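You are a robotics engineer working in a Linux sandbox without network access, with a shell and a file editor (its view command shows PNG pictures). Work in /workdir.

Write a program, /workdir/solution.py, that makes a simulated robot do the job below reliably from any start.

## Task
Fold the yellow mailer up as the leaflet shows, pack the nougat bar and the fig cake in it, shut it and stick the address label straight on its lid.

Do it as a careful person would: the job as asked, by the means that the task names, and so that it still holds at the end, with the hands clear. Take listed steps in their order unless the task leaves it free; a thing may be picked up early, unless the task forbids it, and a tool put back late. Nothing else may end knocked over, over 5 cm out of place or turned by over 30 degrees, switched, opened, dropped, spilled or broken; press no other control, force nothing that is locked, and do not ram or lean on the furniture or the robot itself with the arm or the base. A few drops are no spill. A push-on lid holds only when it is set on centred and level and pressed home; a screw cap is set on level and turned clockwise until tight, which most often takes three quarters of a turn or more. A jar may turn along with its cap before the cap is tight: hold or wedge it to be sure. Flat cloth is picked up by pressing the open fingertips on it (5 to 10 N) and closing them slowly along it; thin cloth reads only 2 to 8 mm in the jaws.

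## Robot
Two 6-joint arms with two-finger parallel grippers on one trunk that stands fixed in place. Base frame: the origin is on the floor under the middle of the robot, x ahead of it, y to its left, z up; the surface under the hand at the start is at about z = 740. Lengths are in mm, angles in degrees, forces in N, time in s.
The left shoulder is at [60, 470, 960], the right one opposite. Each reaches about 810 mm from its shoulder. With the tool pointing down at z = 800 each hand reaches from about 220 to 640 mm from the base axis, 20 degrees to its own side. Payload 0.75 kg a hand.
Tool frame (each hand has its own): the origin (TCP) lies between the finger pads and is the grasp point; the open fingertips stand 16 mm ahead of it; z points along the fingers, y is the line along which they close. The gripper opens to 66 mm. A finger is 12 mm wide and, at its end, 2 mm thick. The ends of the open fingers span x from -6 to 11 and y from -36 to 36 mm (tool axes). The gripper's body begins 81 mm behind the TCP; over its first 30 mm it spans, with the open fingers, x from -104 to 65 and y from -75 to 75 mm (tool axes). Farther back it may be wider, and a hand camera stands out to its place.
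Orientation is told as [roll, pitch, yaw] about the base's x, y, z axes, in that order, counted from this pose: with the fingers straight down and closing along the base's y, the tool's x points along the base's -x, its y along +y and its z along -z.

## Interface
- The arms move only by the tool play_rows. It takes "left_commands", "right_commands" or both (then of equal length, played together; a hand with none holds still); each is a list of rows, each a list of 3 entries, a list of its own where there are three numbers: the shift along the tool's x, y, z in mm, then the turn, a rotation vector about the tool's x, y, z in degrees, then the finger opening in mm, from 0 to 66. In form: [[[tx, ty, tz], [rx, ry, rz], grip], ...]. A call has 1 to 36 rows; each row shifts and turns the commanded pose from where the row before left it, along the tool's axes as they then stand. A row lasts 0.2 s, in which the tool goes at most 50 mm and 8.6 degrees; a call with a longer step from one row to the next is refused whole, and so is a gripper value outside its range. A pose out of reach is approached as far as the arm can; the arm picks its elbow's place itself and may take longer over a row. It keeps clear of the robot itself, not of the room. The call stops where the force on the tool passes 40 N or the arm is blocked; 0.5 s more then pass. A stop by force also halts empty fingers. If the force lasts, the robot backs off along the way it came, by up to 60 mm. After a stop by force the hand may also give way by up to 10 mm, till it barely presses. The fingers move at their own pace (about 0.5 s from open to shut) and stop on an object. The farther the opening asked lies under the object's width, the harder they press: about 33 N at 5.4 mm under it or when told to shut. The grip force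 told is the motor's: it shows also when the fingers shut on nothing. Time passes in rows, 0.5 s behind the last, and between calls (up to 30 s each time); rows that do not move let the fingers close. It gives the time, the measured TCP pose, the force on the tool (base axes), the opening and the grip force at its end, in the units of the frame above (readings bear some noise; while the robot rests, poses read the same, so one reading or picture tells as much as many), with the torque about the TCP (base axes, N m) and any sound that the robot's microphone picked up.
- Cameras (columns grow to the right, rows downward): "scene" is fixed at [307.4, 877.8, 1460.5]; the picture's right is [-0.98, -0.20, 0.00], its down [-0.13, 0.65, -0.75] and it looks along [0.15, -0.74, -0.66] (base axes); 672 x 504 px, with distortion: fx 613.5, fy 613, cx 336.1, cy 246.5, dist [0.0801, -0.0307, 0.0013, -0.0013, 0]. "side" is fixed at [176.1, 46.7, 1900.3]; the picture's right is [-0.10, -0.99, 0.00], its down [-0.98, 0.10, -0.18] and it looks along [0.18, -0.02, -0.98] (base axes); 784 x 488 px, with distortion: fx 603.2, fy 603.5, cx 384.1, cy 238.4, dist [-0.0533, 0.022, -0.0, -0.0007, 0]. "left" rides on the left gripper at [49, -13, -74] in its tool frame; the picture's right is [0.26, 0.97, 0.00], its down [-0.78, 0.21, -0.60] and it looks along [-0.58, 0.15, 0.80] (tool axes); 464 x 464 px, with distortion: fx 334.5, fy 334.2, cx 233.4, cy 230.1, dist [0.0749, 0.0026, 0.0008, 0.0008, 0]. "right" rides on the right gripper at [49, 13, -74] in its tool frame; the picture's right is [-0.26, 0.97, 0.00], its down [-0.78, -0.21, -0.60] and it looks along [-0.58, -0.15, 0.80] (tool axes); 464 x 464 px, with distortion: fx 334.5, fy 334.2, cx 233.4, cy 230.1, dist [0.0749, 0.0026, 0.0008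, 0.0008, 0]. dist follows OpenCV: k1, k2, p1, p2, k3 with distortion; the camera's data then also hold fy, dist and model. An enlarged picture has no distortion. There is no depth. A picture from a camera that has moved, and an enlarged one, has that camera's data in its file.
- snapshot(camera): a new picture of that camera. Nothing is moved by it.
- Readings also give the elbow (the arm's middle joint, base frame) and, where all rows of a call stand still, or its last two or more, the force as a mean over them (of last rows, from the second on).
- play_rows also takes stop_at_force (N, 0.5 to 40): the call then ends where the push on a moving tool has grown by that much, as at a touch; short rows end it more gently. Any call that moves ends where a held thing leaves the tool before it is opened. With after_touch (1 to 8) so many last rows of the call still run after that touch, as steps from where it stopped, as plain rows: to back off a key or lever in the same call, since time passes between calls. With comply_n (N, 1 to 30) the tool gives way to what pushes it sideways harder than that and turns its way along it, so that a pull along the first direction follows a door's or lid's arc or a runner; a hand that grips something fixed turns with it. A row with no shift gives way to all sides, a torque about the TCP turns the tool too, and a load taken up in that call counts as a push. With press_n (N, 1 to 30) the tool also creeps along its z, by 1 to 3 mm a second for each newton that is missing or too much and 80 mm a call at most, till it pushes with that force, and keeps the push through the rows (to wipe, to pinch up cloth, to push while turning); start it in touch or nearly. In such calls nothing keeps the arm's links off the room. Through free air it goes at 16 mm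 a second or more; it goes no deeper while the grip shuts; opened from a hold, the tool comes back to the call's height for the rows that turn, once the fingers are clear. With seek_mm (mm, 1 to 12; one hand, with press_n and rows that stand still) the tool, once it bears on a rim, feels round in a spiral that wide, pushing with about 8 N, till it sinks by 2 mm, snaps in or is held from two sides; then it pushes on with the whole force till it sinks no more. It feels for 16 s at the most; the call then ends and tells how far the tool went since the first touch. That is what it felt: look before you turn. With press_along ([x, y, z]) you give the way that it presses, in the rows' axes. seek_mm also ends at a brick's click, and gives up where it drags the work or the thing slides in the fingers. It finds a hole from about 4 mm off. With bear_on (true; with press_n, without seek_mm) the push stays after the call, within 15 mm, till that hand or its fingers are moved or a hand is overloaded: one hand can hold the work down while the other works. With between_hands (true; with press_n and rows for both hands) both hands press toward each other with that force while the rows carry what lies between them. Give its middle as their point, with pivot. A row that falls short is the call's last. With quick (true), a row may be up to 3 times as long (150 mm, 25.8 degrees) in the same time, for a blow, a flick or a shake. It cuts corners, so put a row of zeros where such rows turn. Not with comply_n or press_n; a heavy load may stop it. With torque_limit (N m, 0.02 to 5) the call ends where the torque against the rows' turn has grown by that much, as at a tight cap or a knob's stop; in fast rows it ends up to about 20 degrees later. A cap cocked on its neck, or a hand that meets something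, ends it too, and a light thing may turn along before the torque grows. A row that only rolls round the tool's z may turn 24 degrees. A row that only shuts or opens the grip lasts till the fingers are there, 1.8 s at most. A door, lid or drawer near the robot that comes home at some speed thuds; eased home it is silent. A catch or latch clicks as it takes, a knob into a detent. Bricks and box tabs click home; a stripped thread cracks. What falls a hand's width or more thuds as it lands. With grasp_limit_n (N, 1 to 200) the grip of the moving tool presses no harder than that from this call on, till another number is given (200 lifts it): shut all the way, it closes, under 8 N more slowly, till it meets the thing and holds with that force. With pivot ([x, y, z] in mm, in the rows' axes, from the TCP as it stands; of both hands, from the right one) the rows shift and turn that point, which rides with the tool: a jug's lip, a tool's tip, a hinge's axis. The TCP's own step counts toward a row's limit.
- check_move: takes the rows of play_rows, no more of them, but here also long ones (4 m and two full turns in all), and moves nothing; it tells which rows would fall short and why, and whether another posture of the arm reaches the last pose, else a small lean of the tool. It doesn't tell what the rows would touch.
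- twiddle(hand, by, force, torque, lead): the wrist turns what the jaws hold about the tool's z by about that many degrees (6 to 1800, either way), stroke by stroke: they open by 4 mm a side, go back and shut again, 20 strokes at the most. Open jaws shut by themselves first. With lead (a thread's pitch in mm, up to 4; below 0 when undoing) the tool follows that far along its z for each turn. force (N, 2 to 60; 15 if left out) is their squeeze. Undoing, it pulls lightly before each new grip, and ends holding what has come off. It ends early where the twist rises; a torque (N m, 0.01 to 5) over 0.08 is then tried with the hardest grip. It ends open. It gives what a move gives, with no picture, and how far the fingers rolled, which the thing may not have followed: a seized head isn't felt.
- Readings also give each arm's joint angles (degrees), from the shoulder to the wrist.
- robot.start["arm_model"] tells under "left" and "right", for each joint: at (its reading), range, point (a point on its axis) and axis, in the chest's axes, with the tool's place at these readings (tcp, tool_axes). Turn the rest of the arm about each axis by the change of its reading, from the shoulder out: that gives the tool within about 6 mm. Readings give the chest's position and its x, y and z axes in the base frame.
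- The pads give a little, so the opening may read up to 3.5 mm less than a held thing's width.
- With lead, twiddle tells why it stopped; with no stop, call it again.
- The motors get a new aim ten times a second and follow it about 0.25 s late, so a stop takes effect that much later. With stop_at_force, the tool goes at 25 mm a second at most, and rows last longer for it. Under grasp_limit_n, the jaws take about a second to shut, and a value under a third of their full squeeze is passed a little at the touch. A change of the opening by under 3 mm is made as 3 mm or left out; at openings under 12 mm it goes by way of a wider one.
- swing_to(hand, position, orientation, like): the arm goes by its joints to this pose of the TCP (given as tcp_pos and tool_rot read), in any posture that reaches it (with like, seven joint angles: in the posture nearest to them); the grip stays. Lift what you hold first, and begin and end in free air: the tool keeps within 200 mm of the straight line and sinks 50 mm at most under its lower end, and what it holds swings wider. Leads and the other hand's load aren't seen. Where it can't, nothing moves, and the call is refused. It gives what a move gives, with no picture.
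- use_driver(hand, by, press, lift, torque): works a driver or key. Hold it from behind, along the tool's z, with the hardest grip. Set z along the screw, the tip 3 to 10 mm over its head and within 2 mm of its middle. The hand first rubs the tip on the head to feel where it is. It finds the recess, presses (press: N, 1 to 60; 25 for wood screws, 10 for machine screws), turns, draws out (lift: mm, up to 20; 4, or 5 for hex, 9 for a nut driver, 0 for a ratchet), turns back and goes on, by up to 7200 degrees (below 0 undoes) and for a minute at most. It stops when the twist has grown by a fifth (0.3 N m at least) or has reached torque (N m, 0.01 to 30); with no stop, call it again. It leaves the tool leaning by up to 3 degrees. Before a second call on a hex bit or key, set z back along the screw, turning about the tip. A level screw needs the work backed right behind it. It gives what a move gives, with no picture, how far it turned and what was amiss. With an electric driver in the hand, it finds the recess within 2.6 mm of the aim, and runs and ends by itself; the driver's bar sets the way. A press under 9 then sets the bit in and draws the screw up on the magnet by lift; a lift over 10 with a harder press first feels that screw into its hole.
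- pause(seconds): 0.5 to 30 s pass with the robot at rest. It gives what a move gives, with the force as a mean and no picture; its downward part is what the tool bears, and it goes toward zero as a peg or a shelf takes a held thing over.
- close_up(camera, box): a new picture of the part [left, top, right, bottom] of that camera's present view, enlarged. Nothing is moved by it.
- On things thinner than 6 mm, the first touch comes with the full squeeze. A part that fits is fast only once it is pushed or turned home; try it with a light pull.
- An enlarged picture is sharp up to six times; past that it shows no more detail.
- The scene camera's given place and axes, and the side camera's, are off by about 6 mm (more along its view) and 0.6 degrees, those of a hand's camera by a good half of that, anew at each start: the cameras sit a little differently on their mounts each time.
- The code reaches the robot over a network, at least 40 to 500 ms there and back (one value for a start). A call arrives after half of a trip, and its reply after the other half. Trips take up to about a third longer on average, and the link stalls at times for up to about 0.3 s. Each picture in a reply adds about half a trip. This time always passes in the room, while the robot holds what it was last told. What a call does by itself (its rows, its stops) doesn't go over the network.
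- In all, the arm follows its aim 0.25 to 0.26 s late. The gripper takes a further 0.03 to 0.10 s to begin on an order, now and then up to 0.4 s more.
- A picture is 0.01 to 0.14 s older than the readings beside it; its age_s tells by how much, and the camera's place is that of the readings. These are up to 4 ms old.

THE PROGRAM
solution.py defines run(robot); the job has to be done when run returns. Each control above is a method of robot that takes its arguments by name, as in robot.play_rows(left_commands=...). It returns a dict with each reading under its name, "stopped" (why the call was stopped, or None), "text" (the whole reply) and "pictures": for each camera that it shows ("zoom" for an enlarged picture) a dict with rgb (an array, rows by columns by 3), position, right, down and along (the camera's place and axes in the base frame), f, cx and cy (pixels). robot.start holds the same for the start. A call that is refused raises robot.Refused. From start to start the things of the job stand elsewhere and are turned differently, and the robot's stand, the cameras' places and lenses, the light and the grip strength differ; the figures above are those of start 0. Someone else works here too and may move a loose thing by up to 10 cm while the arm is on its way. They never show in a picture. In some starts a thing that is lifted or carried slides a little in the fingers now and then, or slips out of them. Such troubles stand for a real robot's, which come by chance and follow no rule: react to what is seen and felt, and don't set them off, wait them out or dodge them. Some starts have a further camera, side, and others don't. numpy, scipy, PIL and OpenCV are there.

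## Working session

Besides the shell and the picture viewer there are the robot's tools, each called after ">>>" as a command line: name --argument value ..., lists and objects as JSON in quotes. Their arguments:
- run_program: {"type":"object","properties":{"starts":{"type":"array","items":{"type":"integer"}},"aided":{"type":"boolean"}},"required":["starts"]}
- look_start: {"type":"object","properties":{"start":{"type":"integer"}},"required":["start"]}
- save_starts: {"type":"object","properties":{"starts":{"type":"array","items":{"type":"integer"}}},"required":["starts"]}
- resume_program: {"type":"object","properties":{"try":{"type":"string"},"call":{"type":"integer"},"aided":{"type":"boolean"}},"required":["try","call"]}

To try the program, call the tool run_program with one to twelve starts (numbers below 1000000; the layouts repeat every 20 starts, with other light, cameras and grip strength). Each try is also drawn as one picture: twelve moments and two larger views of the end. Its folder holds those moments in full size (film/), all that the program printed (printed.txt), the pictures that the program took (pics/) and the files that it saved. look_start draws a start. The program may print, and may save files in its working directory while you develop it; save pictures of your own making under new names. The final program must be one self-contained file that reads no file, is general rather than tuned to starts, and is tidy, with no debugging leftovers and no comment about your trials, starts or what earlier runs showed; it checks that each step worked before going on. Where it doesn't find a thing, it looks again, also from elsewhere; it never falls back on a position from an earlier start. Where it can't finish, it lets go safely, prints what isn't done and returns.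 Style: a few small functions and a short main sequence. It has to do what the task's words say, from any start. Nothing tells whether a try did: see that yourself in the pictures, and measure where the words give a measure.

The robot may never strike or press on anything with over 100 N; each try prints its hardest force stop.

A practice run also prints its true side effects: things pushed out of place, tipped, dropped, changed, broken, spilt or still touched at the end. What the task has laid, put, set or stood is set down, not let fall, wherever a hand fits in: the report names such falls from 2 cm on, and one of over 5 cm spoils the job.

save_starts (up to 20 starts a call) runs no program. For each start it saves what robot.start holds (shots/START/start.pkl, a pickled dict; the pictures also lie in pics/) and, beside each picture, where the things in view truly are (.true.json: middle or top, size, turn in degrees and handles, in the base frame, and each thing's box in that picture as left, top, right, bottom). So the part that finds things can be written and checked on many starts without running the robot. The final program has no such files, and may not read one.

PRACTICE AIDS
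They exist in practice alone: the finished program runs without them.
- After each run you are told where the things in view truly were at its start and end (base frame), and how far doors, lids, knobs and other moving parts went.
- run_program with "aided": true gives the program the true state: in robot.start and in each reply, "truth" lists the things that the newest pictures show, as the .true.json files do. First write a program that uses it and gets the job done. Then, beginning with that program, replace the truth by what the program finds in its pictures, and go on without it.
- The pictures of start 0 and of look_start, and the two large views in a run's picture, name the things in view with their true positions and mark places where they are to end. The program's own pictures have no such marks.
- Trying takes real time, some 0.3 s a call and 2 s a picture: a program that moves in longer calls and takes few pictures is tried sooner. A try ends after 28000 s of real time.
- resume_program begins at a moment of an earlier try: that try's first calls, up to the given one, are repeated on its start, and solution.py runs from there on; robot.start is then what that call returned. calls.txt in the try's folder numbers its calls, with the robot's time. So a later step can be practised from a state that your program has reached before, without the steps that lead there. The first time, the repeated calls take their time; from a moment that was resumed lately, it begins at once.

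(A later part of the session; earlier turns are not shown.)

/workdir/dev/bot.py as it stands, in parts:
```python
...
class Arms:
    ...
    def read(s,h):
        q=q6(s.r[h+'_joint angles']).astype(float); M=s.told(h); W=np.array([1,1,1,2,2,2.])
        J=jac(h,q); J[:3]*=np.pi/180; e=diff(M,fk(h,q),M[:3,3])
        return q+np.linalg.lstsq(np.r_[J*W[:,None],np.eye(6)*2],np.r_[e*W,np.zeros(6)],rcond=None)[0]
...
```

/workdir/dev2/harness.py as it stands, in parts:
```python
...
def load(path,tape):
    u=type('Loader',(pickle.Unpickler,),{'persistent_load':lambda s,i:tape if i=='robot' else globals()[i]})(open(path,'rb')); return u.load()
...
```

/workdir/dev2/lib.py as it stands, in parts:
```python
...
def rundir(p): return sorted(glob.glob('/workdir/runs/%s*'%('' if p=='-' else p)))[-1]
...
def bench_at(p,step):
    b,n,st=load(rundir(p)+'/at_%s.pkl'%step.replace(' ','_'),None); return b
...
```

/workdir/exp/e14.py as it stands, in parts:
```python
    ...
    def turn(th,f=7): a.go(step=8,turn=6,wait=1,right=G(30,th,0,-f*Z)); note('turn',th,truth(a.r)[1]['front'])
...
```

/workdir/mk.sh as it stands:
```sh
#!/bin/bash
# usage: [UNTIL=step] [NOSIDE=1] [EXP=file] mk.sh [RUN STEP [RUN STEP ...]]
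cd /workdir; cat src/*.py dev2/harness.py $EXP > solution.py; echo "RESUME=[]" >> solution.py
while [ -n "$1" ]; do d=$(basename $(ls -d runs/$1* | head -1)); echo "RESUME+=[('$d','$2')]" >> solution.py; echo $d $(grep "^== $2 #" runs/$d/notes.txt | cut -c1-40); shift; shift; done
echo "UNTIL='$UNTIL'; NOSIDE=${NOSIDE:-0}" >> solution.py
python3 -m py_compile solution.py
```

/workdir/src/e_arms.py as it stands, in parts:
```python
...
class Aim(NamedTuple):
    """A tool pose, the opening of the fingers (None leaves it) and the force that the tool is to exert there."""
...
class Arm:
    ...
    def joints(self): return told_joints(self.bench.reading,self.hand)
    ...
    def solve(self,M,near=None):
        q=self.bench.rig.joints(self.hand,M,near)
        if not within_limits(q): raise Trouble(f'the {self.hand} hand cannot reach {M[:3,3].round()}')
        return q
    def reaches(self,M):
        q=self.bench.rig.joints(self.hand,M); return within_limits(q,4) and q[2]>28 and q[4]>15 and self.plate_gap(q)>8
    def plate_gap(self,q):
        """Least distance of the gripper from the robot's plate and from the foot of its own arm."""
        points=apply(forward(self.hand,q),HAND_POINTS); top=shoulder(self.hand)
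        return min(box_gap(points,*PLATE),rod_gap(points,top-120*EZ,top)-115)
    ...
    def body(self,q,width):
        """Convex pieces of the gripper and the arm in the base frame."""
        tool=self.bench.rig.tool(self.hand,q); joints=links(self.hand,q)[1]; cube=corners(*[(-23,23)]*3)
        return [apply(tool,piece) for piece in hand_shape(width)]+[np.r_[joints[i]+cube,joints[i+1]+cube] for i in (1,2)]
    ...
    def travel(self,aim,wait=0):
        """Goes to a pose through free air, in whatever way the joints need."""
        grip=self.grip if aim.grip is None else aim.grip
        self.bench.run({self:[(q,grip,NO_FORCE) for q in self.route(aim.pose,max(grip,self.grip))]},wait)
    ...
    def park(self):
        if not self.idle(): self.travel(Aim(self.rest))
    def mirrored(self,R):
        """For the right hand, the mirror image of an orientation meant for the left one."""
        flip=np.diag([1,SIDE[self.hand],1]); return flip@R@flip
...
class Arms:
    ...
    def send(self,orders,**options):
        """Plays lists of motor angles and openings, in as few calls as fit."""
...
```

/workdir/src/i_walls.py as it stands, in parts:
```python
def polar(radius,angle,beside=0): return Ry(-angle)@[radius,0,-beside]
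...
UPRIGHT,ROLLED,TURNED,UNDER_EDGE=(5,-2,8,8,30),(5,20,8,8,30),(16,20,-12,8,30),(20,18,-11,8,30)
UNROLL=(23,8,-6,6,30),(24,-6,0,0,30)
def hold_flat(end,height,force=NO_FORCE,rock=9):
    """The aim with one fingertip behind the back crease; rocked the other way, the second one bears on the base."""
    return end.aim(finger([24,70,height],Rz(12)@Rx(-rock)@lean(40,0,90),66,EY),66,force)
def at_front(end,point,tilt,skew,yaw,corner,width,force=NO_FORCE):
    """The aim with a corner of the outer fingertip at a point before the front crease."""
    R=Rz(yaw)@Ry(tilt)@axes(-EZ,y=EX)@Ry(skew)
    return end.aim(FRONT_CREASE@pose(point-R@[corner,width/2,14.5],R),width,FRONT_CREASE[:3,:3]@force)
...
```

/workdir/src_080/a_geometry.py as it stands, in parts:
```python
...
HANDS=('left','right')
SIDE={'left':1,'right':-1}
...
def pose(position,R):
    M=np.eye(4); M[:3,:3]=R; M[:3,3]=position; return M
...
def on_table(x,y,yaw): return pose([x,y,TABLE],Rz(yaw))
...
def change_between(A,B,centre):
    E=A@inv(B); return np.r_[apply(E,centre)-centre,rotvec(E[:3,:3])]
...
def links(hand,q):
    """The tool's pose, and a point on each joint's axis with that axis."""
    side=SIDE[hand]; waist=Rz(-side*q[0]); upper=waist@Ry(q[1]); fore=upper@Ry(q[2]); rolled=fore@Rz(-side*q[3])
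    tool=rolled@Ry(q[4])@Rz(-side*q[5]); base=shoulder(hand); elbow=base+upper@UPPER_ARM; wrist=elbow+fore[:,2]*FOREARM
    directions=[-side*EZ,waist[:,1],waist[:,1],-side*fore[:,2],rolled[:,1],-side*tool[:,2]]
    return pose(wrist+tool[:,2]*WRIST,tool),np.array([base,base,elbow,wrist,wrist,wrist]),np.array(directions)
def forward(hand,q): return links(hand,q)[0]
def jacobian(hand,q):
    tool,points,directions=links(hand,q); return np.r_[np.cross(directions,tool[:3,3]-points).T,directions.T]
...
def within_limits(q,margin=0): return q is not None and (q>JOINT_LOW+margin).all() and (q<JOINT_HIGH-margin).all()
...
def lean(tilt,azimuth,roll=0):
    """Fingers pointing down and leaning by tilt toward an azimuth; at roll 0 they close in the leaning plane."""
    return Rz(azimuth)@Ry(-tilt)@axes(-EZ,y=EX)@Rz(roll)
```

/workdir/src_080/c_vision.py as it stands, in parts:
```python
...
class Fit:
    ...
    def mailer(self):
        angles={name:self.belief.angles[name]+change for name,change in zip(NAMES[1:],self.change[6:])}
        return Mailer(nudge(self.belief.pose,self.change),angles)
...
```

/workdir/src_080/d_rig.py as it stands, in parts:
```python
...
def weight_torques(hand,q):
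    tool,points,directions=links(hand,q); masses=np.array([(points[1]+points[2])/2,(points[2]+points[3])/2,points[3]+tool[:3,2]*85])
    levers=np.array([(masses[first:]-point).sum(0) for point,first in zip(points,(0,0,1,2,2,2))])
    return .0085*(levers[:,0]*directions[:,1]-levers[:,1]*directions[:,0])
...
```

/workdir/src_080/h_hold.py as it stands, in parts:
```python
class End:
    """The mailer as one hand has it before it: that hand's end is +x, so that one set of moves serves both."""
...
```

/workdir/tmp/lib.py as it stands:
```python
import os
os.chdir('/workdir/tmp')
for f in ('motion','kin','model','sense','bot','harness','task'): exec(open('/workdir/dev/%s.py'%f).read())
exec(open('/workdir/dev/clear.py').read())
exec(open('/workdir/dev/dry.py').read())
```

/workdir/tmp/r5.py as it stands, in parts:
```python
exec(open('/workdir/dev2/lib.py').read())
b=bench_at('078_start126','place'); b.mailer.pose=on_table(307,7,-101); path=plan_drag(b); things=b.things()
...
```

>>> run_program --starts '[170,163,155]' --aided true

```text
start 170: the program ran to its end; ended at 227 s after 102 calls; force stops 0; side effects: none; picture: runs/083_start170/film.png
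truly, at the start (base frame, mm): yellow mailer middle [360.0, 169.0, 741.0], turned 174.0 degrees; nougat bar middle [460.0, 310.0, 748.0], turned -13.0 degrees; yellow mailer inside top [359.0, 165.0, 743.0], turned 174.0 degrees; fig cake middle [487.0, 408.0, 749.0], turned -175.0 degrees; address label middle [468.0, -319.0, 816.0], turned -58.0 degrees; yellow mailer lid middle [341.0, -5.0, 741.0], turned to -0.0 degrees (shut 90.0, open 0.0); yellow mailer right lid wing middle [233.0, 5.0, 741.0], turned to 0.0 degrees (shut 90.0, open 0.0); yellow mailer tuck flap middle [333.0, -88.0, 741.0], turned to -0.0 degrees (shut 90.0, open 0.0); yellow mailer back wall middle [350.0, 81.0, 741.0], turned to -0.0 degrees (shut 90.0, open 0.0); yellow mailer right back ear middle [230.0, 95.0, 741.0], turned to 0.0 degrees (shut 90.0, open 0.0); yellow mailer left lid wing middle [449.0, -18.0, 741.0], turned to 0.0 degrees (shut 90.0, open 0.0); yellow mailer left back ear middle [471.0, 70.0, 741.0], turned to 0.0 degrees (shut 90.0, open 0.0); yellow mailer right outer wall middle [232.0, 183.0, 741.0], turned to -0.0 degrees (shut 90.0, open 0.0); yellow mailer right wall top middle [200.0, 186.0, 741.0], turned to -0.0 degrees (shut 90.0, open 0.0); yellow mailer right inner wall middle [167.0, 189.0, 741.0], turned to -0.0 degrees (shut 90.0, open 0.0); yellow mailer left outer wall middle [487.0, 156.0, 741.0], turned to -0.0 degrees (shut 90.0, open 0.0)
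truly, at the end (base frame, mm): yellow mailer middle [360.0, 169.0, 741.0], turned 174.0 degrees; nougat bar middle [460.0, 310.0, 748.0], turned -13.0 degrees; yellow mailer inside top [359.0, 165.0, 743.0], turned 174.0 degrees; fig cake middle [487.0, 408.0, 749.0], turned -175.0 degrees; address label middle [470.0, -317.0, 816.0], turned -60.0 degrees; yellow mailer right front ear middle [248.0, 269.0, 741.0], turned to -0.0 degrees (shut 90.0, open 0.0); yellow mailer front wall middle [369.0, 257.0, 741.0], turned to 0.0 degrees (shut 90.0, open 0.0); yellow mailer right outer wall middle [232.0, 183.0, 741.0], turned to -0.0 degrees (shut 90.0, open 0.0); yellow mailer right wall top middle [200.0, 186.0, 741.0], turned to -0.0 degrees (shut 90.0, open 0.0); yellow mailer right inner wall middle [167.0, 189.0, 741.0], turned to -0.0 degrees (shut 90.0, open 0.0); label feeder middle [520.0, -289.0, 777.0], turned -60.0 degrees; yellow mailer left front ear middle [489.0, 243.0, 741.0], turned to -0.0 degrees (shut 90.0, open 0.0); yellow mailer right back ear middle [230.0, 95.0, 741.0], turned to 0.0 degrees (shut 90.0, open 0.0); yellow mailer tuck flap middle [333.0, -88.0, 741.0], turned to -0.0 degrees (shut 90.0, open 0.0); yellow mailer back wall middle [350.0, 81.0, 741.0], turned to -0.0 degrees (shut 90.0, open 0.0); yellow mailer left outer wall middle [487.0, 156.0, 741.0], turned to -0.0 degrees (shut 90.0, open 0.0)
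truly, parts that move: yellow mailer lid turns from 90 (shut) to 0 (open) degrees: -0 at the start, -0 to -0 on the way, -0 at the end; yellow mailer right lid wing turns from 90 (shut) to 0 (open) degrees: 0 at the start, 0 to 0 on the way, 0 at the end; yellow mailer tuck flap turns from 90 (shut) to 0 (open) degrees: -0 at the start, -0 to -0 on the way, -0 at the end; yellow mailer back wall turns from 90 (shut) to 0 (open) degrees: -0 at the start, -0 to -0 on the way, -0 at the end; yellow mailer right back ear turns from 90 (shut) to 0 (open) degrees: 0 at the start, 0 to 0 on the way, 0 at the end; yellow mailer left lid wing turns from 90 (shut) to 0 (open) degrees: 0 at the start, 0 to 0 on the way, 0 at the end; yellow mailer left back ear turns from 90 (shut) to 0 (open) degrees: 0 at the start, 0 to 0 on the way, 0 at the end; yellow mailer right outer wall turns from 90 (shut) to 0 (open) degrees: -0 at the start, -0 to -0 on the way, -0 at the end

start 163: the program ran to its end; ended at 235 s after 102 calls; force stops 0; side effects: none; picture: runs/083_start163/film.png
truly, at the start (base frame, mm): yellow mailer middle [233.0, 138.0, 741.0], turned -81.0 degrees; nougat bar middle [449.0, 485.0, 748.0], turned -53.0 degrees; yellow mailer inside top [237.0, 139.0, 743.0], turned -81.0 degrees; fig cake middle [238.0, 419.0, 749.0], turned -154.0 degrees; address label middle [465.0, -336.0, 816.0], turned -73.0 degrees; yellow mailer right outer wall middle [253.0, 12.0, 741.0], turned to -0.0 degrees (shut 90.0, open 0.0); yellow mailer right wall top middle [259.0, -21.0, 741.0], turned to 0.0 degrees (shut 90.0, open 0.0); yellow mailer right back ear middle [338.0, 32.0, 741.0], turned to 0.0 degrees (shut 90.0, open 0.0); yellow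 mailer right inner wall middle [264.0, -53.0, 741.0], turned to 0.0 degrees (shut 90.0, open 0.0); yellow mailer right front ear middle [166.0, 4.0, 741.0], turned to -0.0 degrees (shut 90.0, open 0.0); yellow mailer back wall middle [320.0, 152.0, 741.0], turned to -0.0 degrees (shut 90.0, open 0.0); yellow mailer right lid wing middle [425.0, 59.0, 741.0], turned to 0.0 degrees (shut 90.0, open 0.0); yellow mailer front wall middle [146.0, 124.0, 741.0], turned to 0.0 degrees (shut 90.0, open 0.0); yellow mailer lid middle [406.0, 166.0, 741.0], turned to -0.0 degrees (shut 90.0, open 0.0); yellow mailer left back ear middle [299.0, 271.0, 741.0], turned to 0.0 degrees (shut 90.0, open 0.0); yellow mailer tuck flap middle [488.0, 180.0, 741.0], turned to -0.0 degrees (shut 90.0, open 0.0)
truly, at the end (base frame, mm): yellow mailer middle [233.0, 138.0, 741.0], turned -81.0 degrees; nougat bar middle [449.0, 485.0, 748.0], turned -53.0 degrees; yellow mailer inside top [237.0, 139.0, 743.0], turned -81.0 degrees; fig cake middle [238.0, 419.0, 749.0], turned -154.0 degrees; address label middle [465.0, -336.0, 816.0], turned -73.0 degrees; yellow mailer left inner wall middle [202.0, 329.0, 741.0], turned to 0.0 degrees (shut 90.0, open 0.0); yellow mailer left wall top middle [207.0, 297.0, 741.0], turned to 0.0 degrees (shut 90.0, open 0.0); yellow mailer left back ear middle [299.0, 271.0, 741.0], turned to 0.0 degrees (shut 90.0, open 0.0); yellow mailer left outer wall middle [212.0, 264.0, 741.0], turned to -0.0 degrees (shut 90.0, open 0.0); yellow mailer left lid wing middle [389.0, 274.0, 741.0], turned to 0.0 degrees (shut 90.0, open 0.0); label feeder middle [521.0, -319.0, 777.0], turned -73.0 degrees; yellow mailer back wall middle [320.0, 152.0, 741.0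], turned to -0.0 degrees (shut 90.0, open 0.0); yellow mailer lid middle [406.0, 166.0, 741.0], turned to -0.0 degrees (shut 90.0, open 0.0); yellow mailer front wall middle [146.0, 124.0, 741.0], turned to 0.0 degrees (shut 90.0, open 0.0); yellow mailer tuck flap middle [488.0, 180.0, 741.0], turned to -0.0 degrees (shut 90.0, open 0.0); yellow mailer right inner wall middle [264.0, -53.0, 741.0], turned to 0.0 degrees (shut 90.0, open 0.0)
truly, parts that move: yellow mailer right outer wall turns from 90 (shut) to 0 (open) degrees: -0 at the start, -0 to -0 on the way, -0 at the end; yellow mailer right wall top turns from 90 (shut) to 0 (open) degrees: 0 at the start, 0 to 0 on the way, 0 at the end; yellow mailer right back ear turns from 90 (shut) to 0 (open) degrees: 0 at the start, 0 to 0 on the way, 0 at the end; yellow mailer right inner wall turns from 90 (shut) to 0 (open) degrees: 0 at the start, 0 to 0 on the way, 0 at the end; yellow mailer right front ear turns from 90 (shut) to 0 (open) degrees: -0 at the start, -0 to -0 on the way, -0 at the end; yellow mailer back wall turns from 90 (shut) to 0 (open) degrees: -0 at the start, -0 to -0 on the way, -0 at the end; yellow mailer right lid wing turns from 90 (shut) to 0 (open) degrees: 0 at the start, 0 to 0 on the way, 0 at the end; yellow mailer front wall turns from 90 (shut) to 0 (open) degrees: 0 at the start, 0 to 0 on the way, 0 at the end

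start 155: the program ran to its end; ended at 214 s after 102 calls; force stops 0; side effects: none; picture: runs/083_start155/film.png
truly, at the start (base frame, mm): yellow mailer middle [328.0, 93.0, 741.0], turned -89.0 degrees; nougat bar middle [535.0, 417.0, 748.0], turned -134.0 degrees; yellow mailer inside top [332.0, 93.0, 743.0], turned -89.0 degrees; fig cake middle [511.0, 614.0, 749.0], turned 117.0 degrees; address label middle [383.0, -261.0, 816.0], turned -93.0 degrees; yellow mailer right outer wall middle [331.0, -35.0, 741.0], turned to -0.0 degrees (shut 90.0, open 0.0); yellow mailer right front ear middle [244.0, -30.0, 741.0], turned to -0.0 degrees (shut 90.0, open 0.0); yellow mailer right wall top middle [332.0, -68.0, 741.0], turned to 0.0 degrees (shut 90.0, open 0.0); yellow mailer right inner wall middle [332.0, -100.0, 741.0], turned to 0.0 degrees (shut 90.0, open 0.0); yellow mailer front wall middle [240.0, 91.0, 741.0], turned to -0.0 degrees (shut 90.0, open 0.0); yellow mailer right back ear middle [418.0, -26.0, 741.0], turned to 0.0 degrees (shut 90.0, open 0.0); yellow mailer back wall middle [417.0, 95.0, 741.0], turned to -0.0 degrees (shut 90.0, open 0.0); yellow mailer left inner wall middle [324.0, 286.0, 741.0], turned to 0.0 degrees (shut 90.0, open 0.0); yellow mailer right lid wing middle [507.0, -12.0, 741.0], turned to 0.0 degrees (shut 90.0, open 0.0); yellow mailer left wall top middle [325.0, 254.0, 741.0], turned to 0.0 degrees (shut 90.0, open 0.0); yellow mailer left front ear middle [239.0, 212.0, 741.0], turned to -0.0 degrees (shut 90.0, open 0.0)
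truly, at the end (base frame, mm): yellow mailer middle [328.0, 93.0, 741.0], turned -89.0 degrees; nougat bar middle [535.0, 417.0, 748.0], turned -134.0 degrees; yellow mailer inside top [332.0, 93.0, 743.0], turned -89.0 degrees; fig cake middle [511.0, 614.0, 749.0], turned 117.0 degrees; address label middle [383.0, -261.0, 816.0], turned -93.0 degrees; yellow mailer left inner wall middle [324.0, 286.0, 741.0], turned to 0.0 degrees (shut 90.0, open 0.0); yellow mailer left wall top middle [325.0, 254.0, 741.0], turned to 0.0 degrees (shut 90.0, open 0.0); yellow mailer left front ear middle [239.0, 212.0, 741.0], turned to -0.0 degrees (shut 90.0, open 0.0); yellow mailer left outer wall middle [326.0, 221.0, 741.0], turned to -0.0 degrees (shut 90.0, open 0.0); yellow mailer left back ear middle [413.0, 216.0, 741.0], turned to 0.0 degrees (shut 90.0, open 0.0); label feeder middle [441.0, -264.0, 777.0], turned -93.0 degrees; yellow mailer front wall middle [240.0, 91.0, 741.0], turned to -0.0 degrees (shut 90.0, open 0.0); yellow mailer left lid wing middle [503.0, 205.0, 741.0], turned to 0.0 degrees (shut 90.0, open 0.0); yellow mailer back wall middle [417.0, 95.0, 741.0], turned to -0.0 degrees (shut 90.0, open 0.0); yellow mailer right inner wall middle [332.0, -100.0, 741.0], turned to 0.0 degrees (shut 90.0, open 0.0); yellow mailer lid middle [504.0, 97.0, 741.0], turned to -0.0 degrees (shut 90.0, open 0.0)
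truly, parts that move: yellow mailer right outer wall turns from 90 (shut) to 0 (open) degrees: -0 at the start, -0 to -0 on the way, -0 at the end; yellow mailer right front ear turns from 90 (shut) to 0 (open) degrees: -0 at the start, -0 to -0 on the way, -0 at the end; yellow mailer right wall top turns from 90 (shut) to 0 (open) degrees: 0 at the start, 0 to 0 on the way, 0 at the end; yellow mailer right inner wall turns from 90 (shut) to 0 (open) degrees: 0 at the start, 0 to 0 on the way, 0 at the end; yellow mailer front wall turns from 90 (shut) to 0 (open) degrees: -0 at the start, -0 to -0 on the way, -0 at the end; yellow mailer right back ear turns from 90 (shut) to 0 (open) degrees: 0 at the start, 0 to 0 on the way, 0 at the end; yellow mailer back wall turns from 90 (shut) to 0 (open) degrees: -0 at the start, -0 to -0 on the way, -0 at the end; yellow mailer left inner wall turns from 90 (shut) to 0 (open) degrees: 0 at the start, 0 to 0 on the way, 0 at the end
```

```bash
cd /workdir; grep swung runs/083_start170/notes.txt | cut -c1-250; cat > tmp/t1.py <<'E'
exec(open('/workdir/dev2/lib.py').read())
for r in (170,163,155):
    D=pickle.load(open(rundir('083_start%d'%r)+'/data.pkl','rb'))
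    for h in HANDS:
        for tag in ('init','sync','sync2'):
            d=[x for x in D if x[0]==tag and x[1]==h]; e=np.array([change_between(forward(h,q-res),forward(h,q),forward(h,q)[:3,3]) for _,_,q,s,res in d]).reshape(5,2,6)
            res=np.array([x[4] for x in d]).reshape(5,2,6)
            print(r,h[0],tag,'z',e.mean(1)[:,2].round().astype(int),'mean work',e.mean(1)[1:].mean(0),'q',(res.mean(1)[1:].mean(0)*100).round().astype(int),'half',((res[:,0]-res[:,1])[1:].mean(0)*50).round().astype(int))
E
python3 tmp/t1.py | sed 's/  */ /g; s/\[ /[/g'
```

```text
swung left [ 27.4  37.9 -52.   -1.8  -0.7  45.1] time: 81.2|left_tcp_pos: [247.7, 421.1, 998.4]|left_tool_rot: [0.0, -10.0, -70.5]|left_force: [-3.8, 1.5, -0.5]|left_moment: [-0.04, -0.01, 0.0]|left_width: 65.9|left_gripper_force: 0.1|left_joint ang
swung right [ 39.7  43.4 -53.3 -27.  -23.   43.8] time: 82.1|left_tcp_pos: [247.8, 421.0, 998.3]|left_tool_rot: [0.0, -10.0, -70.5]|left_force: [-3.9, 2.0, -0.9]|left_moment: [0.01, 0.0, 0.01]|left_width: 65.9|left_gripper_force: 0.0|left_joint angle
swung left [  3.   19.9 -43.1  17.8 -29.8  21.6] time: 154.5|left_tcp_pos: [247.0, 421.0, 998.1]|left_tool_rot: [-0.3, -9.7, -70.5]|left_force: [-5.1, 1.2, -0.7]|left_moment: [-0.03, 0.25, -0.06]|left_width: 65.9|left_gripper_force: 0.1|left_joint a
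swung right [ -5.2  28.8 -26.4  18.4 -12.8 -14.3] time: 155.4|left_tcp_pos: [247.3, 420.6, 998.0]|left_tool_rot: [-0.3, -9.7, -70.6]|left_force: [-4.8, 2.3, -1.4]|left_moment: [-0.05, 0.25, -0.05]|left_width: 65.9|left_gripper_force: 0.0|left_joint a
170 l init z [-1 -6 -9 -11 -6] mean work [0.5 2.6 -8.1 1.2 0.1 -0.2] q [-1 -96 22 85 -25 -21] half [17 121 29 3 16 27]
170 l sync z [-6 -10 -16 -19 -15] mean work [-2.8 3.6 -14.9 1.3 1.2 -0.1] q [3 -143 -24 8 -13 11] half [11 126 21 17 20 12]
170 l sync2 z [-6 -10 -18 -19 -15] mean work [-3.2 3.9 -15.5 1.4 1.3 -0. ] q [3 -149 -24 4 -21 2] half [12 125 26 17 26 16]
170 r init z [-1 -1 -6 -5 -6] mean work [-1.4 -0.5 -4.3 -0.1 0.7 -0.1] q [9 -51 10 -53 -26 26] half [10 124 26 3 16 15]
170 r sync z [-6 -10 -18 -21 -15] mean work [-3. -3.5 -15.9 -1.4 1.3 0. ] q [4 -158 -17 -3 -16 6] half [6 121 40 16 10 8]
170 r sync2 z [-6 -11 -17 -19 -17] mean work [-3.4 -3. -15.9 -1.4 1.3 0.2] q [-3 -160 -14 -1 -22 16] half [19 131 33 31 25 2]
163 l init z [-2 -5 -10 -13 -7] mean work [0.5 2.8 -8.9 1.2 0.5 -0.1] q [10 -113 41 54 -53 -9] half [3 122 12 18 26 4]
163 l sync z [-6 -10 -17 -18 -14] mean work [-2.6 3.6 -14.7 1.3 1.2 0.1] q [5 -146 -16 8 -24 -4] half [8 120 12 15 35 9]
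163 l sync2 z [-5 -10 -16 -18 -15] mean work [-3.5 3.2 -14.9 1.4 1.3 -0. ] q [-4 -146 -19 3 -28 -2] half [7 137 5 14 37 22]
163 r init z [-1 0 -4 -4 -5] mean work [-1.2 -0.1 -3.1 -0. 0.6 0. ] q [8 -41 18 -54 -32 33] half [15 128 43 15 20 15]
163 r sync z [-6 -11 -17 -19 -16] mean work [-3.1 -3.7 -15.5 -1.4 1.3 0. ] q [4 -155 -15 5 -29 1] half [11 126 37 17 31 11]
163 r sync2 z [-6 -11 -17 -19 -16] mean work [-2.7 -3.6 -15.5 -1.4 1.3 0.1] q [7 -161 -4 -1 -26 13] half [22 123 52 0 4 35]
155 l init z [-2 -5 -10 -11 -8] mean work [0.4 2.5 -8.5 1.2 0.3 0. ] q [2 -108 39 73 -45 -33] half [18 130 13 13 39 16]
155 l sync z [-7 -12 -16 -19 -16] mean work [-2.8 3. -15.8 1.3 1.2 -0. ] q [-2 -162 -13 10 -8 -6] half [7 119 34 16 21 3]
155 l sync2 z [-5 -10 -18 -19 -16] mean work [-3.6 4.9 -15.8 1.4 1.3 -0.1] q [9 -134 -58 -4 -5 20] half [13 131 17 2 30 24]
155 r init z [-1 -1 -3 -5 -4] mean work [-0.7 -0.4 -3.6 -0.1 0.5 0. ] q [11 -50 23 -44 -24 36] half [20 95 66 2 -8 28]
155 r sync z [-5 -9 -16 -19 -15] mean work [-2.8 -3.5 -14.4 -1.4 1.3 -0. ] q [3 -146 -6 12 -44 -4] half [26 107 28 4 18 36]
155 r sync2 z [-6 -11 -17 -17 -15] mean work [-2.5 -3.3 -14.8 -1.4 1.2 0. ] q [1 -155 -2 12 -28 -3] half [21 113 31 18 15 17]
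```

```bash
cd /workdir
cat > exp2/tare.py <<'E'
DATA=[]
def resync(arm):
    M=forward(arm.hand,arm.q); turn=Rotation.from_matrix(M[:3,:3]@np.diag([-1,1,-1])).as_euler('xyz',degrees=True)
    b=arm.bench; b.reading=b.robot.swing_to(hand=arm.hand,position=M[:3,3].tolist(),orientation=turn.tolist(),like=np.insert(arm.q,2,0).tolist()); arm.sent=arm.q
def tare_exp(bench):
    for arm in bench.arms.values(): arm.park(); resync(arm)
    rng=np.random.default_rng(int(bench.robot.start['left_tcp_pos'][0]*10))
    for arm in bench.arms.values():
      n=0
      while n<22:
        P=rng.uniform([260,-60,900],[520,330,960]); M=pose(P*[1,SIDE[arm.hand],1],arm.mirrored(lean(rng.uniform(0,75),rng.uniform(-170,60),rng.uniform(-180,180))))
        if not arm.reaches(M): continue
        q=arm.solve(M)
        if not within_limits(q,10) or q[4]<22 or q[2]<36 or np.abs(q-arm.q)[3:].max()>130: continue
        n+=1; arm.travel(Aim(M)); q=arm.q; d=rng.choice([-1,1],6)
        for s in (d,-d):
            bench.send({arm:[(q-s*4,66),(q-s*3,66),(q-s*2,66),(q-s*1,66),(q,66),(q,66),(q,66)]}); DATA.append((arm.hand,q,s,q-arm.joints()))
        pickle.dump(DATA,open('data.pkl','wb'))
      arm.park()
    raise Done
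steps=lambda bench:[('survey',tare_exp,bench)]
E
EXP=exp2/tare.py ./mk.sh
```

```text
(no output)
```

>>> run_program --starts '[163,153]' --aided true

```text
start 163: the program ran to its end; ended at 412 s after 139 calls; force stops 0; side effects: none; picture: runs/084_start163/film.png
truly, at the start (base frame, mm): yellow mailer middle [233.0, 138.0, 741.0], turned -81.0 degrees; nougat bar middle [449.0, 485.0, 748.0], turned -53.0 degrees; yellow mailer inside top [237.0, 139.0, 743.0], turned -81.0 degrees; fig cake middle [238.0, 419.0, 749.0], turned -154.0 degrees; address label middle [465.0, -336.0, 816.0], turned -73.0 degrees; yellow mailer right outer wall middle [253.0, 12.0, 741.0], turned to -0.0 degrees (shut 90.0, open 0.0); yellow mailer right wall top middle [259.0, -21.0, 741.0], turned to 0.0 degrees (shut 90.0, open 0.0); yellow mailer right back ear middle [338.0, 32.0, 741.0], turned to 0.0 degrees (shut 90.0, open 0.0); yellow mailer right inner wall middle [264.0, -53.0, 741.0], turned to 0.0 degrees (shut 90.0, open 0.0); yellow mailer right front ear middle [166.0, 4.0, 741.0], turned to -0.0 degrees (shut 90.0, open 0.0); yellow mailer back wall middle [320.0, 152.0, 741.0], turned to -0.0 degrees (shut 90.0, open 0.0); yellow mailer right lid wing middle [425.0, 59.0, 741.0], turned to 0.0 degrees (shut 90.0, open 0.0); yellow mailer front wall middle [146.0, 124.0, 741.0], turned to 0.0 degrees (shut 90.0, open 0.0); yellow mailer lid middle [406.0, 166.0, 741.0], turned to -0.0 degrees (shut 90.0, open 0.0); yellow mailer left back ear middle [299.0, 271.0, 741.0], turned to 0.0 degrees (shut 90.0, open 0.0); yellow mailer tuck flap middle [488.0, 180.0, 741.0], turned to -0.0 degrees (shut 90.0, open 0.0)
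truly, at the end (base frame, mm): yellow mailer middle [233.0, 138.0, 741.0], turned -81.0 degrees; nougat bar middle [449.0, 485.0, 748.0], turned -53.0 degrees; yellow mailer inside top [237.0, 139.0, 743.0], turned -81.0 degrees; fig cake middle [238.0, 419.0, 749.0], turned -154.0 degrees; address label middle [465.0, -336.0, 816.0], turned -73.0 degrees; yellow mailer left inner wall middle [202.0, 329.0, 741.0], turned to 0.0 degrees (shut 90.0, open 0.0); yellow mailer left wall top middle [207.0, 297.0, 741.0], turned to 0.0 degrees (shut 90.0, open 0.0); yellow mailer left back ear middle [299.0, 271.0, 741.0], turned to 0.0 degrees (shut 90.0, open 0.0); yellow mailer left outer wall middle [212.0, 264.0, 741.0], turned to -0.0 degrees (shut 90.0, open 0.0); yellow mailer left lid wing middle [389.0, 274.0, 741.0], turned to 0.0 degrees (shut 90.0, open 0.0); label feeder middle [521.0, -319.0, 777.0], turned -73.0 degrees; yellow mailer back wall middle [320.0, 152.0, 741.0], turned to -0.0 degrees (shut 90.0, open 0.0); yellow mailer lid middle [406.0, 166.0, 741.0], turned to -0.0 degrees (shut 90.0, open 0.0); yellow mailer front wall middle [146.0, 124.0, 741.0], turned to 0.0 degrees (shut 90.0, open 0.0); yellow mailer tuck flap middle [488.0, 180.0, 741.0], turned to -0.0 degrees (shut 90.0, open 0.0); yellow mailer right inner wall middle [264.0, -53.0, 741.0], turned to 0.0 degrees (shut 90.0, open 0.0)
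truly, parts that move: yellow mailer right outer wall turns from 90 (shut) to 0 (open) degrees: -0 at the start, -0 to -0 on the way, -0 at the end; yellow mailer right wall top turns from 90 (shut) to 0 (open) degrees: 0 at the start, 0 to 0 on the way, 0 at the end; yellow mailer right back ear turns from 90 (shut) to 0 (open) degrees: 0 at the start, 0 to 0 on the way, 0 at the end; yellow mailer right inner wall turns from 90 (shut) to 0 (open) degrees: 0 at the start, 0 to 0 on the way, 0 at the end; yellow mailer right front ear turns from 90 (shut) to 0 (open) degrees: -0 at the start, -0 to -0 on the way, -0 at the end; yellow mailer back wall turns from 90 (shut) to 0 (open) degrees: -0 at the start, -0 to -0 on the way, -0 at the end; yellow mailer right lid wing turns from 90 (shut) to 0 (open) degrees: 0 at the start, 0 to 0 on the way, 0 at the end; yellow mailer front wall turns from 90 (shut) to 0 (open) degrees: 0 at the start, 0 to 0 on the way, 0 at the end

start 153: the program ran to its end; ended at 1413 s after 484 calls; force stops 6, the hardest at 50 N; side effects: none; picture: runs/084_start153/film.png
truly, at the start (base frame, mm): yellow mailer middle [352.0, 33.0, 741.0], turned -171.0 degrees; nougat bar middle [372.0, 493.0, 748.0], turned -62.0 degrees; yellow mailer inside top [353.0, 29.0, 743.0], turned -171.0 degrees; fig cake middle [391.0, 322.0, 749.0], turned -119.0 degrees; address label middle [344.0, -318.0, 816.0], turned -85.0 degrees; yellow mailer back wall middle [365.0, -54.0, 741.0], turned to -0.0 degrees (shut 90.0, open 0.0); yellow mailer lid middle [378.0, -140.0, 741.0], turned to -0.0 degrees (shut 90.0, open 0.0); yellow mailer right back ear middle [245.0, -71.0, 741.0], turned to 0.0 degrees (shut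 90.0, open 0.0); yellow mailer right lid wing middle [271.0, -158.0, 741.0], turned to 0.0 degrees (shut 90.0, open 0.0); yellow mailer right outer wall middle [225.0, 14.0, 741.0], turned to -0.0 degrees (shut 90.0, open 0.0); yellow mailer left back ear middle [485.0, -35.0, 741.0], turned to 0.0 degrees (shut 90.0, open 0.0); yellow mailer left lid wing middle [486.0, -125.0, 741.0], turned to 0.0 degrees (shut 90.0, open 0.0); yellow mailer right wall top middle [193.0, 9.0, 741.0], turned to 0.0 degrees (shut 90.0, open 0.0); yellow mailer tuck flap middle [390.0, -223.0, 741.0], turned to -0.0 degrees (shut 90.0, open 0.0); yellow mailer left front ear middle [459.0, 137.0, 741.0], turned to -0.0 degrees (shut 90.0, open 0.0); yellow mailer left outer wall middle [478.0, 52.0, 741.0], turned to -0.0 degrees (shut 90.0, open 0.0)
truly, at the end (base frame, mm): yellow mailer middle [352.0, 33.0, 741.0], turned -171.0 degrees; nougat bar middle [372.0, 493.0, 748.0], turned -62.0 degrees; yellow mailer inside top [353.0, 29.0, 743.0], turned -171.0 degrees; fig cake middle [391.0, 322.0, 749.0], turned -119.0 degrees; address label middle [344.0, -318.0, 815.0], turned -85.0 degrees; label feeder middle [402.0, -313.0, 777.0], turned -85.0 degrees; yellow mailer tuck flap middle [390.0, -223.0, 741.0], turned to -0.0 degrees (shut 90.0, open 0.0); yellow mailer right lid wing middle [271.0, -158.0, 741.0], turned to 0.0 degrees (shut 90.0, open 0.0); yellow mailer lid middle [378.0, -140.0, 741.0], turned to -0.0 degrees (shut 90.0, open 0.0); yellow mailer front wall middle [339.0, 120.0, 741.0], turned to 0.0 degrees (shut 90.0, open 0.0); yellow mailer right front ear middle [219.0, 101.0, 741.0], turned to -0.0 degrees (shut 90.0, open 0.0); yellow mailer right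 back ear middle [245.0, -71.0, 741.0], turned to 0.0 degrees (shut 90.0, open 0.0); yellow mailer left front ear middle [459.0, 137.0, 741.0], turned to -0.0 degrees (shut 90.0, open 0.0)
truly, parts that move: yellow mailer back wall turns from 90 (shut) to 0 (open) degrees: -0 at the start, -0 to -0 on the way, -0 at the end; yellow mailer lid turns from 90 (shut) to 0 (open) degrees: -0 at the start, -0 to -0 on the way, -0 at the end; yellow mailer right back ear turns from 90 (shut) to 0 (open) degrees: 0 at the start, 0 to 0 on the way, 0 at the end; yellow mailer right lid wing turns from 90 (shut) to 0 (open) degrees: 0 at the start, 0 to 0 on the way, 0 at the end; yellow mailer right outer wall turns from 90 (shut) to 0 (open) degrees: -0 at the start, -0 to -0 on the way, -0 at the end; yellow mailer left back ear turns from 90 (shut) to 0 (open) degrees: 0 at the start, 0 to 0 on the way, 0 at the end; yellow mailer left lid wing turns from 90 (shut) to 0 (open) degrees: 0 at the start, 0 to 0 on the way, 0 at the end; yellow mailer right wall top turns from 90 (shut) to 0 (open) degrees: 0 at the start, 0 to 0 on the way, 0 at the end
survey: stopped in row 9 (right hand): the force on the tool passed its limit at 50 N (the readings are from after the stop); the commanded pose is now the measured one
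survey: stopped in row 9 (right hand): the force on the tool passed its limit at 40 N (the readings are from after the stop); the commanded pose is now the measured one
survey: stopped in row 9 (right hand): the force on the tool passed its limit at 41 N (the readings are from after the stop); the commanded pose is now the measured one
survey: stopped in row 9 (right hand): the force on the tool passed its limit at 46 N (the readings are from after the stop); the commanded pose is now the measured one
survey: stopped in row 9 (right hand): the force on the tool passed its limit at 49 N (the readings are from after the stop); the commanded pose is now the measured one
survey: stopped in row 9 (right hand): the force on the tool passed its limit at 48 N (the readings are from after the stop); the commanded pose is now the measured one
```

```bash
cd /workdir; grep -c . runs/084*/notes.txt; grep -h TROUBLE runs/084*/notes.txt | cut -c1-200; cat > tmp/t1.py <<'E'
exec(open('/workdir/dev2/lib.py').read())
np.set_printoptions(precision=3)
D=[]
for r in (163,153): D+=pickle.load(open(rundir('084_start%d'%r)+'/data.pkl','rb'))
for r in (170,163,155): D+=[(h,q,np.full(6,s),res) for tag,h,q,s,res in pickle.load(open(rundir('083_start%d'%r)+'/data.pkl','rb')) if tag=='sync']
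print(len(D))
def parts(hand,q):
    tool,points,directions=links(hand,q); masses=np.array([points[2],points[3],points[3]+tool[:3,2]*85,points[3]+tool[:3,0]*50])
    out=[]
    for m,last in zip(masses,(1,2,5,5)):
        lev=m-points; t=(lev[:,0]*directions[:,1]-lev[:,1]*directions[:,0])*(np.arange(6)<=last); out.append(t/1000)
    out[3]=out[3]-np.where(np.arange(6)<=5,((points[3]-points)[:,0]*directions[:,1]-(points[3]-points)[:,1]*directions[:,0])/1000,0)
    return np.array(out)
W=np.array([weight_torques(h,q) for h,q,s,r in D]); S=np.array([d[2] for d in D]); Rz_=np.array([d[3] for d in D]); P=np.array([parts(h,q) for h,q,s,r in D])
for j in range(6):
    for nm,A in (('simple',np.c_[W[:,j],S[:,j],S[:,j]*abs(W[:,j])]),('const',np.c_[W[:,j],S[:,j],S[:,j]*abs(W[:,j]),np.ones(len(D))]),('parts',np.c_[P[:,:,j],S[:,j],S[:,j]*abs(W[:,j])])):
        x=np.linalg.lstsq(A,Rz_[:,j],rcond=1e-6)[0]; print(j,nm,x,'rms %.3f'%(A@x-Rz_[:,j]).std(),'W',W[:,j].min().round(2),W[:,j].max().round(2))
E
python3 tmp/t1.py
```

```text
runs/084_start153/notes.txt:14
runs/084_start163/notes.txt:2
TROUBLE stopped in row 9 (right hand): the force on the tool passed its limit at 50 N (the readings are from after the stop); the commanded pose is now the measured one #75 
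TROUBLE stopped in row 9 (right hand): the force on the tool passed its limit at 40 N (the readings are from after the stop); the commanded pose is now the measured one #155 
TROUBLE stopped in row 9 (right hand): the force on the tool passed its limit at 41 N (the readings are from after the stop); the commanded pose is now the measured one #235 
TROUBLE stopped in row 9 (right hand): the force on the tool passed its limit at 46 N (the readings are from after the stop); the commanded pose is now the measured one #315 
TROUBLE stopped in row 9 (right hand): the force on the tool passed its limit at 49 N (the readings are from after the stop); the commanded pose is now the measured one #395 
TROUBLE stopped in row 9 (right hand): the force on the tool passed its limit at 48 N (the readings are from after the stop); the commanded pose is now the measured one #475 
424
0 simple [0.    0.122 0.   ] rms 0.153 W 0.0 0.0
0 const [0.    0.122 0.    0.003] rms 0.153 W 0.0 0.0
0 parts [0.    0.    0.    0.    0.122 0.   ] rms 0.153 W 0.0 0.0
1 simple [-0.18   0.51   0.089] rms 0.219 W 3.4 9.54
1 const [-0.178  0.51   0.089 -0.014] rms 0.219 W 3.4 9.54
1 parts [-1.206 -0.24  -2.115  1.6    0.51   0.089] rms 0.213 W 3.4 9.54
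2 simple [-0.087  0.609 -0.068] rms 0.310 W 2.2 4.19
2 const [-0.007  0.609 -0.068 -0.287] rms 0.308 W 2.2 4.19
2 parts [ 0.    -2.689  1.407 -1.543  0.609 -0.068] rms 0.302 W 2.2 4.19
3 simple [-0.73   0.118  0.112] rms 0.224 W -0.61 0.53
3 const [-0.735  0.118  0.112 -0.006] rms 0.224 W -0.61 0.53
3 parts [ 0.     0.    -6.296  1.742  0.118  0.112] rms 0.216 W -0.61 0.53
4 simple [-0.61   0.199 -0.035] rms 0.254 W -0.59 0.42
4 const [-0.579  0.199 -0.035 -0.105] rms 0.254 W -0.59 0.42
4 parts [ 0.     0.    -5.024  1.017  0.199 -0.035] rms 0.255 W -0.59 0.42
5 simple [-0.     0.145 -0.   ] rms 0.290 W -0.0 0.0
5 const [ 0.     0.145  0.    -0.05 ] rms 0.290 W -0.0 0.0
5 parts [ 0.    -0.    -0.    -1.746  0.145  0.   ] rms 0.289 W -0.0 0.0
```

```bash
cd /workdir; cat >> tmp/t1.py <<'E'
print('pose space')
J=np.array([jacobian(h,q)*np.repeat([np.pi/180,1.5],3)[:,None] for h,q,s,r in D]); Y=np.einsum('nij,nj->ni',J,Rz_)
def design(cols): return np.stack([J[:,:,j]*v[:,None] for j,v in cols],-1).reshape(-1,len(cols))
for nm,cols in (('full',[(j,W[:,j]) for j in (1,2,3,4)]+[(j,S[:,j]) for j in range(6)]+[(1,S[:,1]*W[:,1]),(2,S[:,2]*W[:,2])]),('less',[(j,W[:,j]) for j in (1,2,3,4)]+[(j,S[:,j]) for j in range(6)]+[(1,S[:,1]*W[:,1])])):
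    A=design(cols); x=np.linalg.lstsq(A,Y.ravel(),rcond=None)[0]; e=(A@x-Y.ravel()).reshape(-1,6); print(nm,x,e.std(0),[e[a:b].mean(0)[:3].round(1) for a,b in ((0,88),(88,150),(304,344),(344,384),(384,424))])
E
python3 tmp/t1.py | sed -n '/pose space/,$p'; grep -n "forget_aim\|\.sent\|LAG_\|\.bias\|\.way" src/*.py | cut -c1-60 | awk -F: '{print $1":"$2}' | tr '\n' ' '
```

```text
pose space
full [-0.173 -0.109 -0.702 -0.253  0.129  0.536  0.586  0.116  0.192  0.146  0.08  -0.051] [1.046 0.924 1.191 0.223 0.235 0.247] [array([-0.2,  0.1, -0.9]), array([-0.1, -0.1,  0.1]), array([ 0.2, -0.1,  0.1]), array([0.2, 0.1, 0.3]), array([ 0.7, -0.1,  0.2])]
less [-0.173 -0.109 -0.702 -0.253  0.129  0.535  0.403  0.121  0.193  0.148  0.079] [1.05  0.923 1.196 0.222 0.237 0.246] [array([-0.2,  0.1, -0.9]), array([-0.1, -0.1,  0.1]), array([ 0.2, -0.1,  0.1]), array([0.2, 0.1, 0.3]), array([ 0.7, -0.1,  0.2])]
src/e_arms.py:2 src/e_arms.py:3 src/e_arms.py:22 src/e_arms.py:23 src/e_arms.py:24 src/e_arms.py:43 src/e_arms.py:44 src/e_arms.py:46 src/e_arms.py:50 src/e_arms.py:53 src/e_arms.py:58 src/e_arms.py:59 src/e_arms.py:60 src/e_arms.py:141 src/e_arms.py:145 src/e_arms.py:152 src/e_arms.py:154 src/k_lid.py:15 src/k_lid.py:52 
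```

```bash
cd /workdir; cat > tmp/t2.py <<'E'
exec(open('/workdir/dev2/lib.py').read())
from scipy.optimize import nnls
def cdist(A,B):
    D=(A[:,None]-B[None]).reshape(-1,3); w=nnls(np.r_[D.T,1e4*np.ones((1,len(D)))],np.r_[0,0,0,1e4],maxiter=10000)[0]; return np.linalg.norm(D.T@w)
def arms_gap(L,R,aL,aR):
    qL,qR=L.solve(aL.pose),R.solve(aR.pose); A,B=L.body(qL,aL.grip),R.body(qR,aR.grip)
    g=[(cdist(a,b),i,j) for i,a in enumerate(A) for j,b in enumerate(B) if i>3 and j>3]; return min(g),qL,qR
E
cat > tmp/t3.py <<'E'
exec(open('/workdir/tmp/t2.py').read())
b=bench_at('081_start157','front'); e=End(b,'left'); L,R=e.near,e.far
for yaw in (-110,-100):
  b.mailer.pose=on_table(400,20,yaw)
  for nm,ang,post,rock in (('up',13,UPRIGHT,9),('rolled',13,ROLLED,9),('turned',13,TURNED,9),('under',20,UNDER_EDGE,8),('under',40,UNDER_EDGE,-1),('un0',50,UNROLL[0],-1),('un1',60,UNROLL[1],-1)):
    g,qL,qR=arms_gap(L,R,at_front(e,polar(60,ang,1.4),*post),hold_flat(e,5,rock=rock)); print(yaw,nm,np.round(g),qL.round(),qR.round(),round(L.plate_gap(qL)))
E
python3 tmp/t3.py
```

```text
-110 up [7. 7. 7.] [ 58.  35.  96.  -2.  42. -59.] [ 47.  51.  78.  55.  18. 125.] 52
-110 rolled [1. 7. 7.] [ 66.  44.  82. -22.  63. -40.] [ 47.  51.  78.  55.  18. 125.] 33
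-110 turned [3. 7. 7.] [ 68.  45.  82. -27.  65. -14.] [ 47.  51.  78.  55.  18. 125.] 34
-110 under [12.  7.  7.] [ 69.  42.  87. -31.  61. -10.] [ 47.  51.  78.  53.  17. 126.] 29
-110 under [10.  4.  7.] [ 68.  41.  85. -30.  63. -12.] [ 50.  51.  80.  27.  10. 147.] 40
-110 un0 [17.  4.  7.] [ 66.  33.  97. -33.  46. -15.] [ 50.  51.  80.  27.  10. 147.] 43
-110 un1 [33.  4.  7.] [ 59.  26. 108. -25.  25. -32.] [ 50.  51.  80.  27.  10. 147.] 59
-100 up [7. 7. 7.] [ 61.  37.  93.  -3.  44. -46.] [ 45.  53.  73.  56.  26. 115.] 42
-100 rolled [1. 7. 7.] [ 67.  48.  74. -18.  70. -32.] [ 45.  53.  73.  56.  26. 115.] 29
-100 turned [3. 7. 7.] [ 68.  49.  74. -23.  73.  -7.] [ 45.  53.  73.  56.  26. 115.] 29
-100 under [12.  7.  7.] [ 70.  46.  78. -27.  69.  -4.] [ 45.  53.  73.  56.  25. 115.] 24
-100 under [10.  4.  7.] [ 69.  45.  76. -26.  71.  -6.] [ 48.  52.  77.  48.  17. 118.] 39
-100 un0 [17.  4.  7.] [ 68.  36.  90. -31.  54.  -6.] [ 48.  52.  77.  48.  17. 118.] 40
-100 un1 [33.  4.  7.] [ 63.  28. 105. -31.  31. -14.] [ 48.  52.  77.  48.  17. 118.] 49
```

```bash
cd /workdir; sed -n 1,32p src_080/i_walls.py; grep -n "tilt\|skew" exp/e1[5-7].py | head -12 | cut -c1-220
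```

```text
def polar(radius,angle,beside=0): return Ry(-angle)@[radius,0,-beside]
def raise_front(end):
    """One hand lifts the blank's front edge, rolls a fingertip under it, pushes the wall up and pinches it.

    The other hand holds the blank down: behind the back crease while the edge hangs by friction, then on the base.
    """
    bench=end.bench; lifter,holder=end.near,end.far; place_blank(bench); front=pose([30,-59,CARD/2],Rz(-90))
    def hold(height,force=NO_FORCE,rock=9):
        return end.aim(finger([24,70,height],Rz(12)@Rx(-rock)@lean(40,0,90),66,EY),66,force)
    def corner(point,tilt,skew,yaw,width,force):
        R=Rz(yaw)@Ry(tilt)@axes(-EZ,y=EX)@Ry(skew); return end.aim(front@pose(point-R@[-3,width/2,14.5],R),width,front[:3,:3]@force)
    def stand(height,force=NO_FORCE): return corner(np.array([64.5,0,height-CARD/2]),5,2,-8,30,force)
    def arc(key):
        angle,radius,inward,upward,*posture,rock=key; end['front']=angle
        return {lifter:corner(polar(radius,angle,CARD/2),*posture,polar(-inward,angle,-upward)),holder:hold(5,-(2+.5*inward)*EY-17*EZ,rock)}
    def move(*keys): bench.follow(arc,keys,step=8,turn=4); tr(bench,'front %d'%keys[-1][0],TRUTH.get('back'),TRUTH.get('@front',{}).get('centre'))
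    def check_edge():
        if lifter.squeeze()<2.5: raise Trouble('the edge of the front wall slipped off the finger')
    holder.travel(hold(37)); lifter.travel(stand(35),wait=1); bench.look('edge',by=lifter)
    bench.go({holder:hold(12),lifter:stand(8)}); holder.settle(2); lifter.settle(2)
    bench.go({holder:[hold(5),hold(5,-9*EZ)],lifter:[stand(0),stand(0,-7*EZ)]},step=4); tr(bench,'stand')
    bench.mailer.pose=bench.mailer.pose@shift(0,-9,0); holder.go(hold(5,-4*EY-9*EZ),step=3,wait=1); bench.mailer.pose=bench.mailer.pose@shift(0,4.5,0); tr(bench,'met')
    move((0,60,6,-6,5,2,-8,30,9),(0,60,11,-5,5,2,-8,30,9),(0,60,15,-4,5,2,-8,30,9))
    move((0,60,15,-1,5,2,-8,30,9),(4,60,15,1,5,2,-8,30,9),(13,60,15,1,5,2,-8,30,9)); check_edge()
    move((13,60,15,1,5,-20,-8,30,9),(13,60,15,1,18,-20,13,30,9)); check_edge()
    move((20,59.5,13,3,25,-20,13,30,8),(26,59.5,10,6,26,-20,13,30,3))
    move(*[(*key,7,26,-20,13,30,-1) for key in ((32,59,8),(40,58,6),(50,56,5))],(60,52,4,7,24,-17,6,30,-1),(72,45,0,7,18,-15,0,30,-1))
    bench.look('pushed',or_else=[{'front':0}])
    if end['front']<45: raise Trouble('the front wall slipped off the finger')
    move(*[(72,radius,0,6,18,-15,0,width,-1) for radius,width in ((43,20),(36,12),(36,6),(36,2.8))])
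    shut_on(end,'front'); holder.go(hold(15)); holder.back_off(130); holder.park(); bench.look('front held')
def crease_front(end):
exp/e16.py:6:    def corner(p,tilt,skew,yaw):
exp/e16.py:7:        R=Rz(yaw)@ramp(tilt,skew); return H@T(p-R@[-3,W/2,14.5],R)
exp/e16.py:9:    def arc(th,r,N,Tn,tilt,skew,yaw,off=1.4):
exp/e16.py:10:        v['front']=th; return {L:v.put(corner(polar(r,th,off),tilt,skew,yaw),W,H[:3,:3]@polar(-N,th,-Tn))}
```

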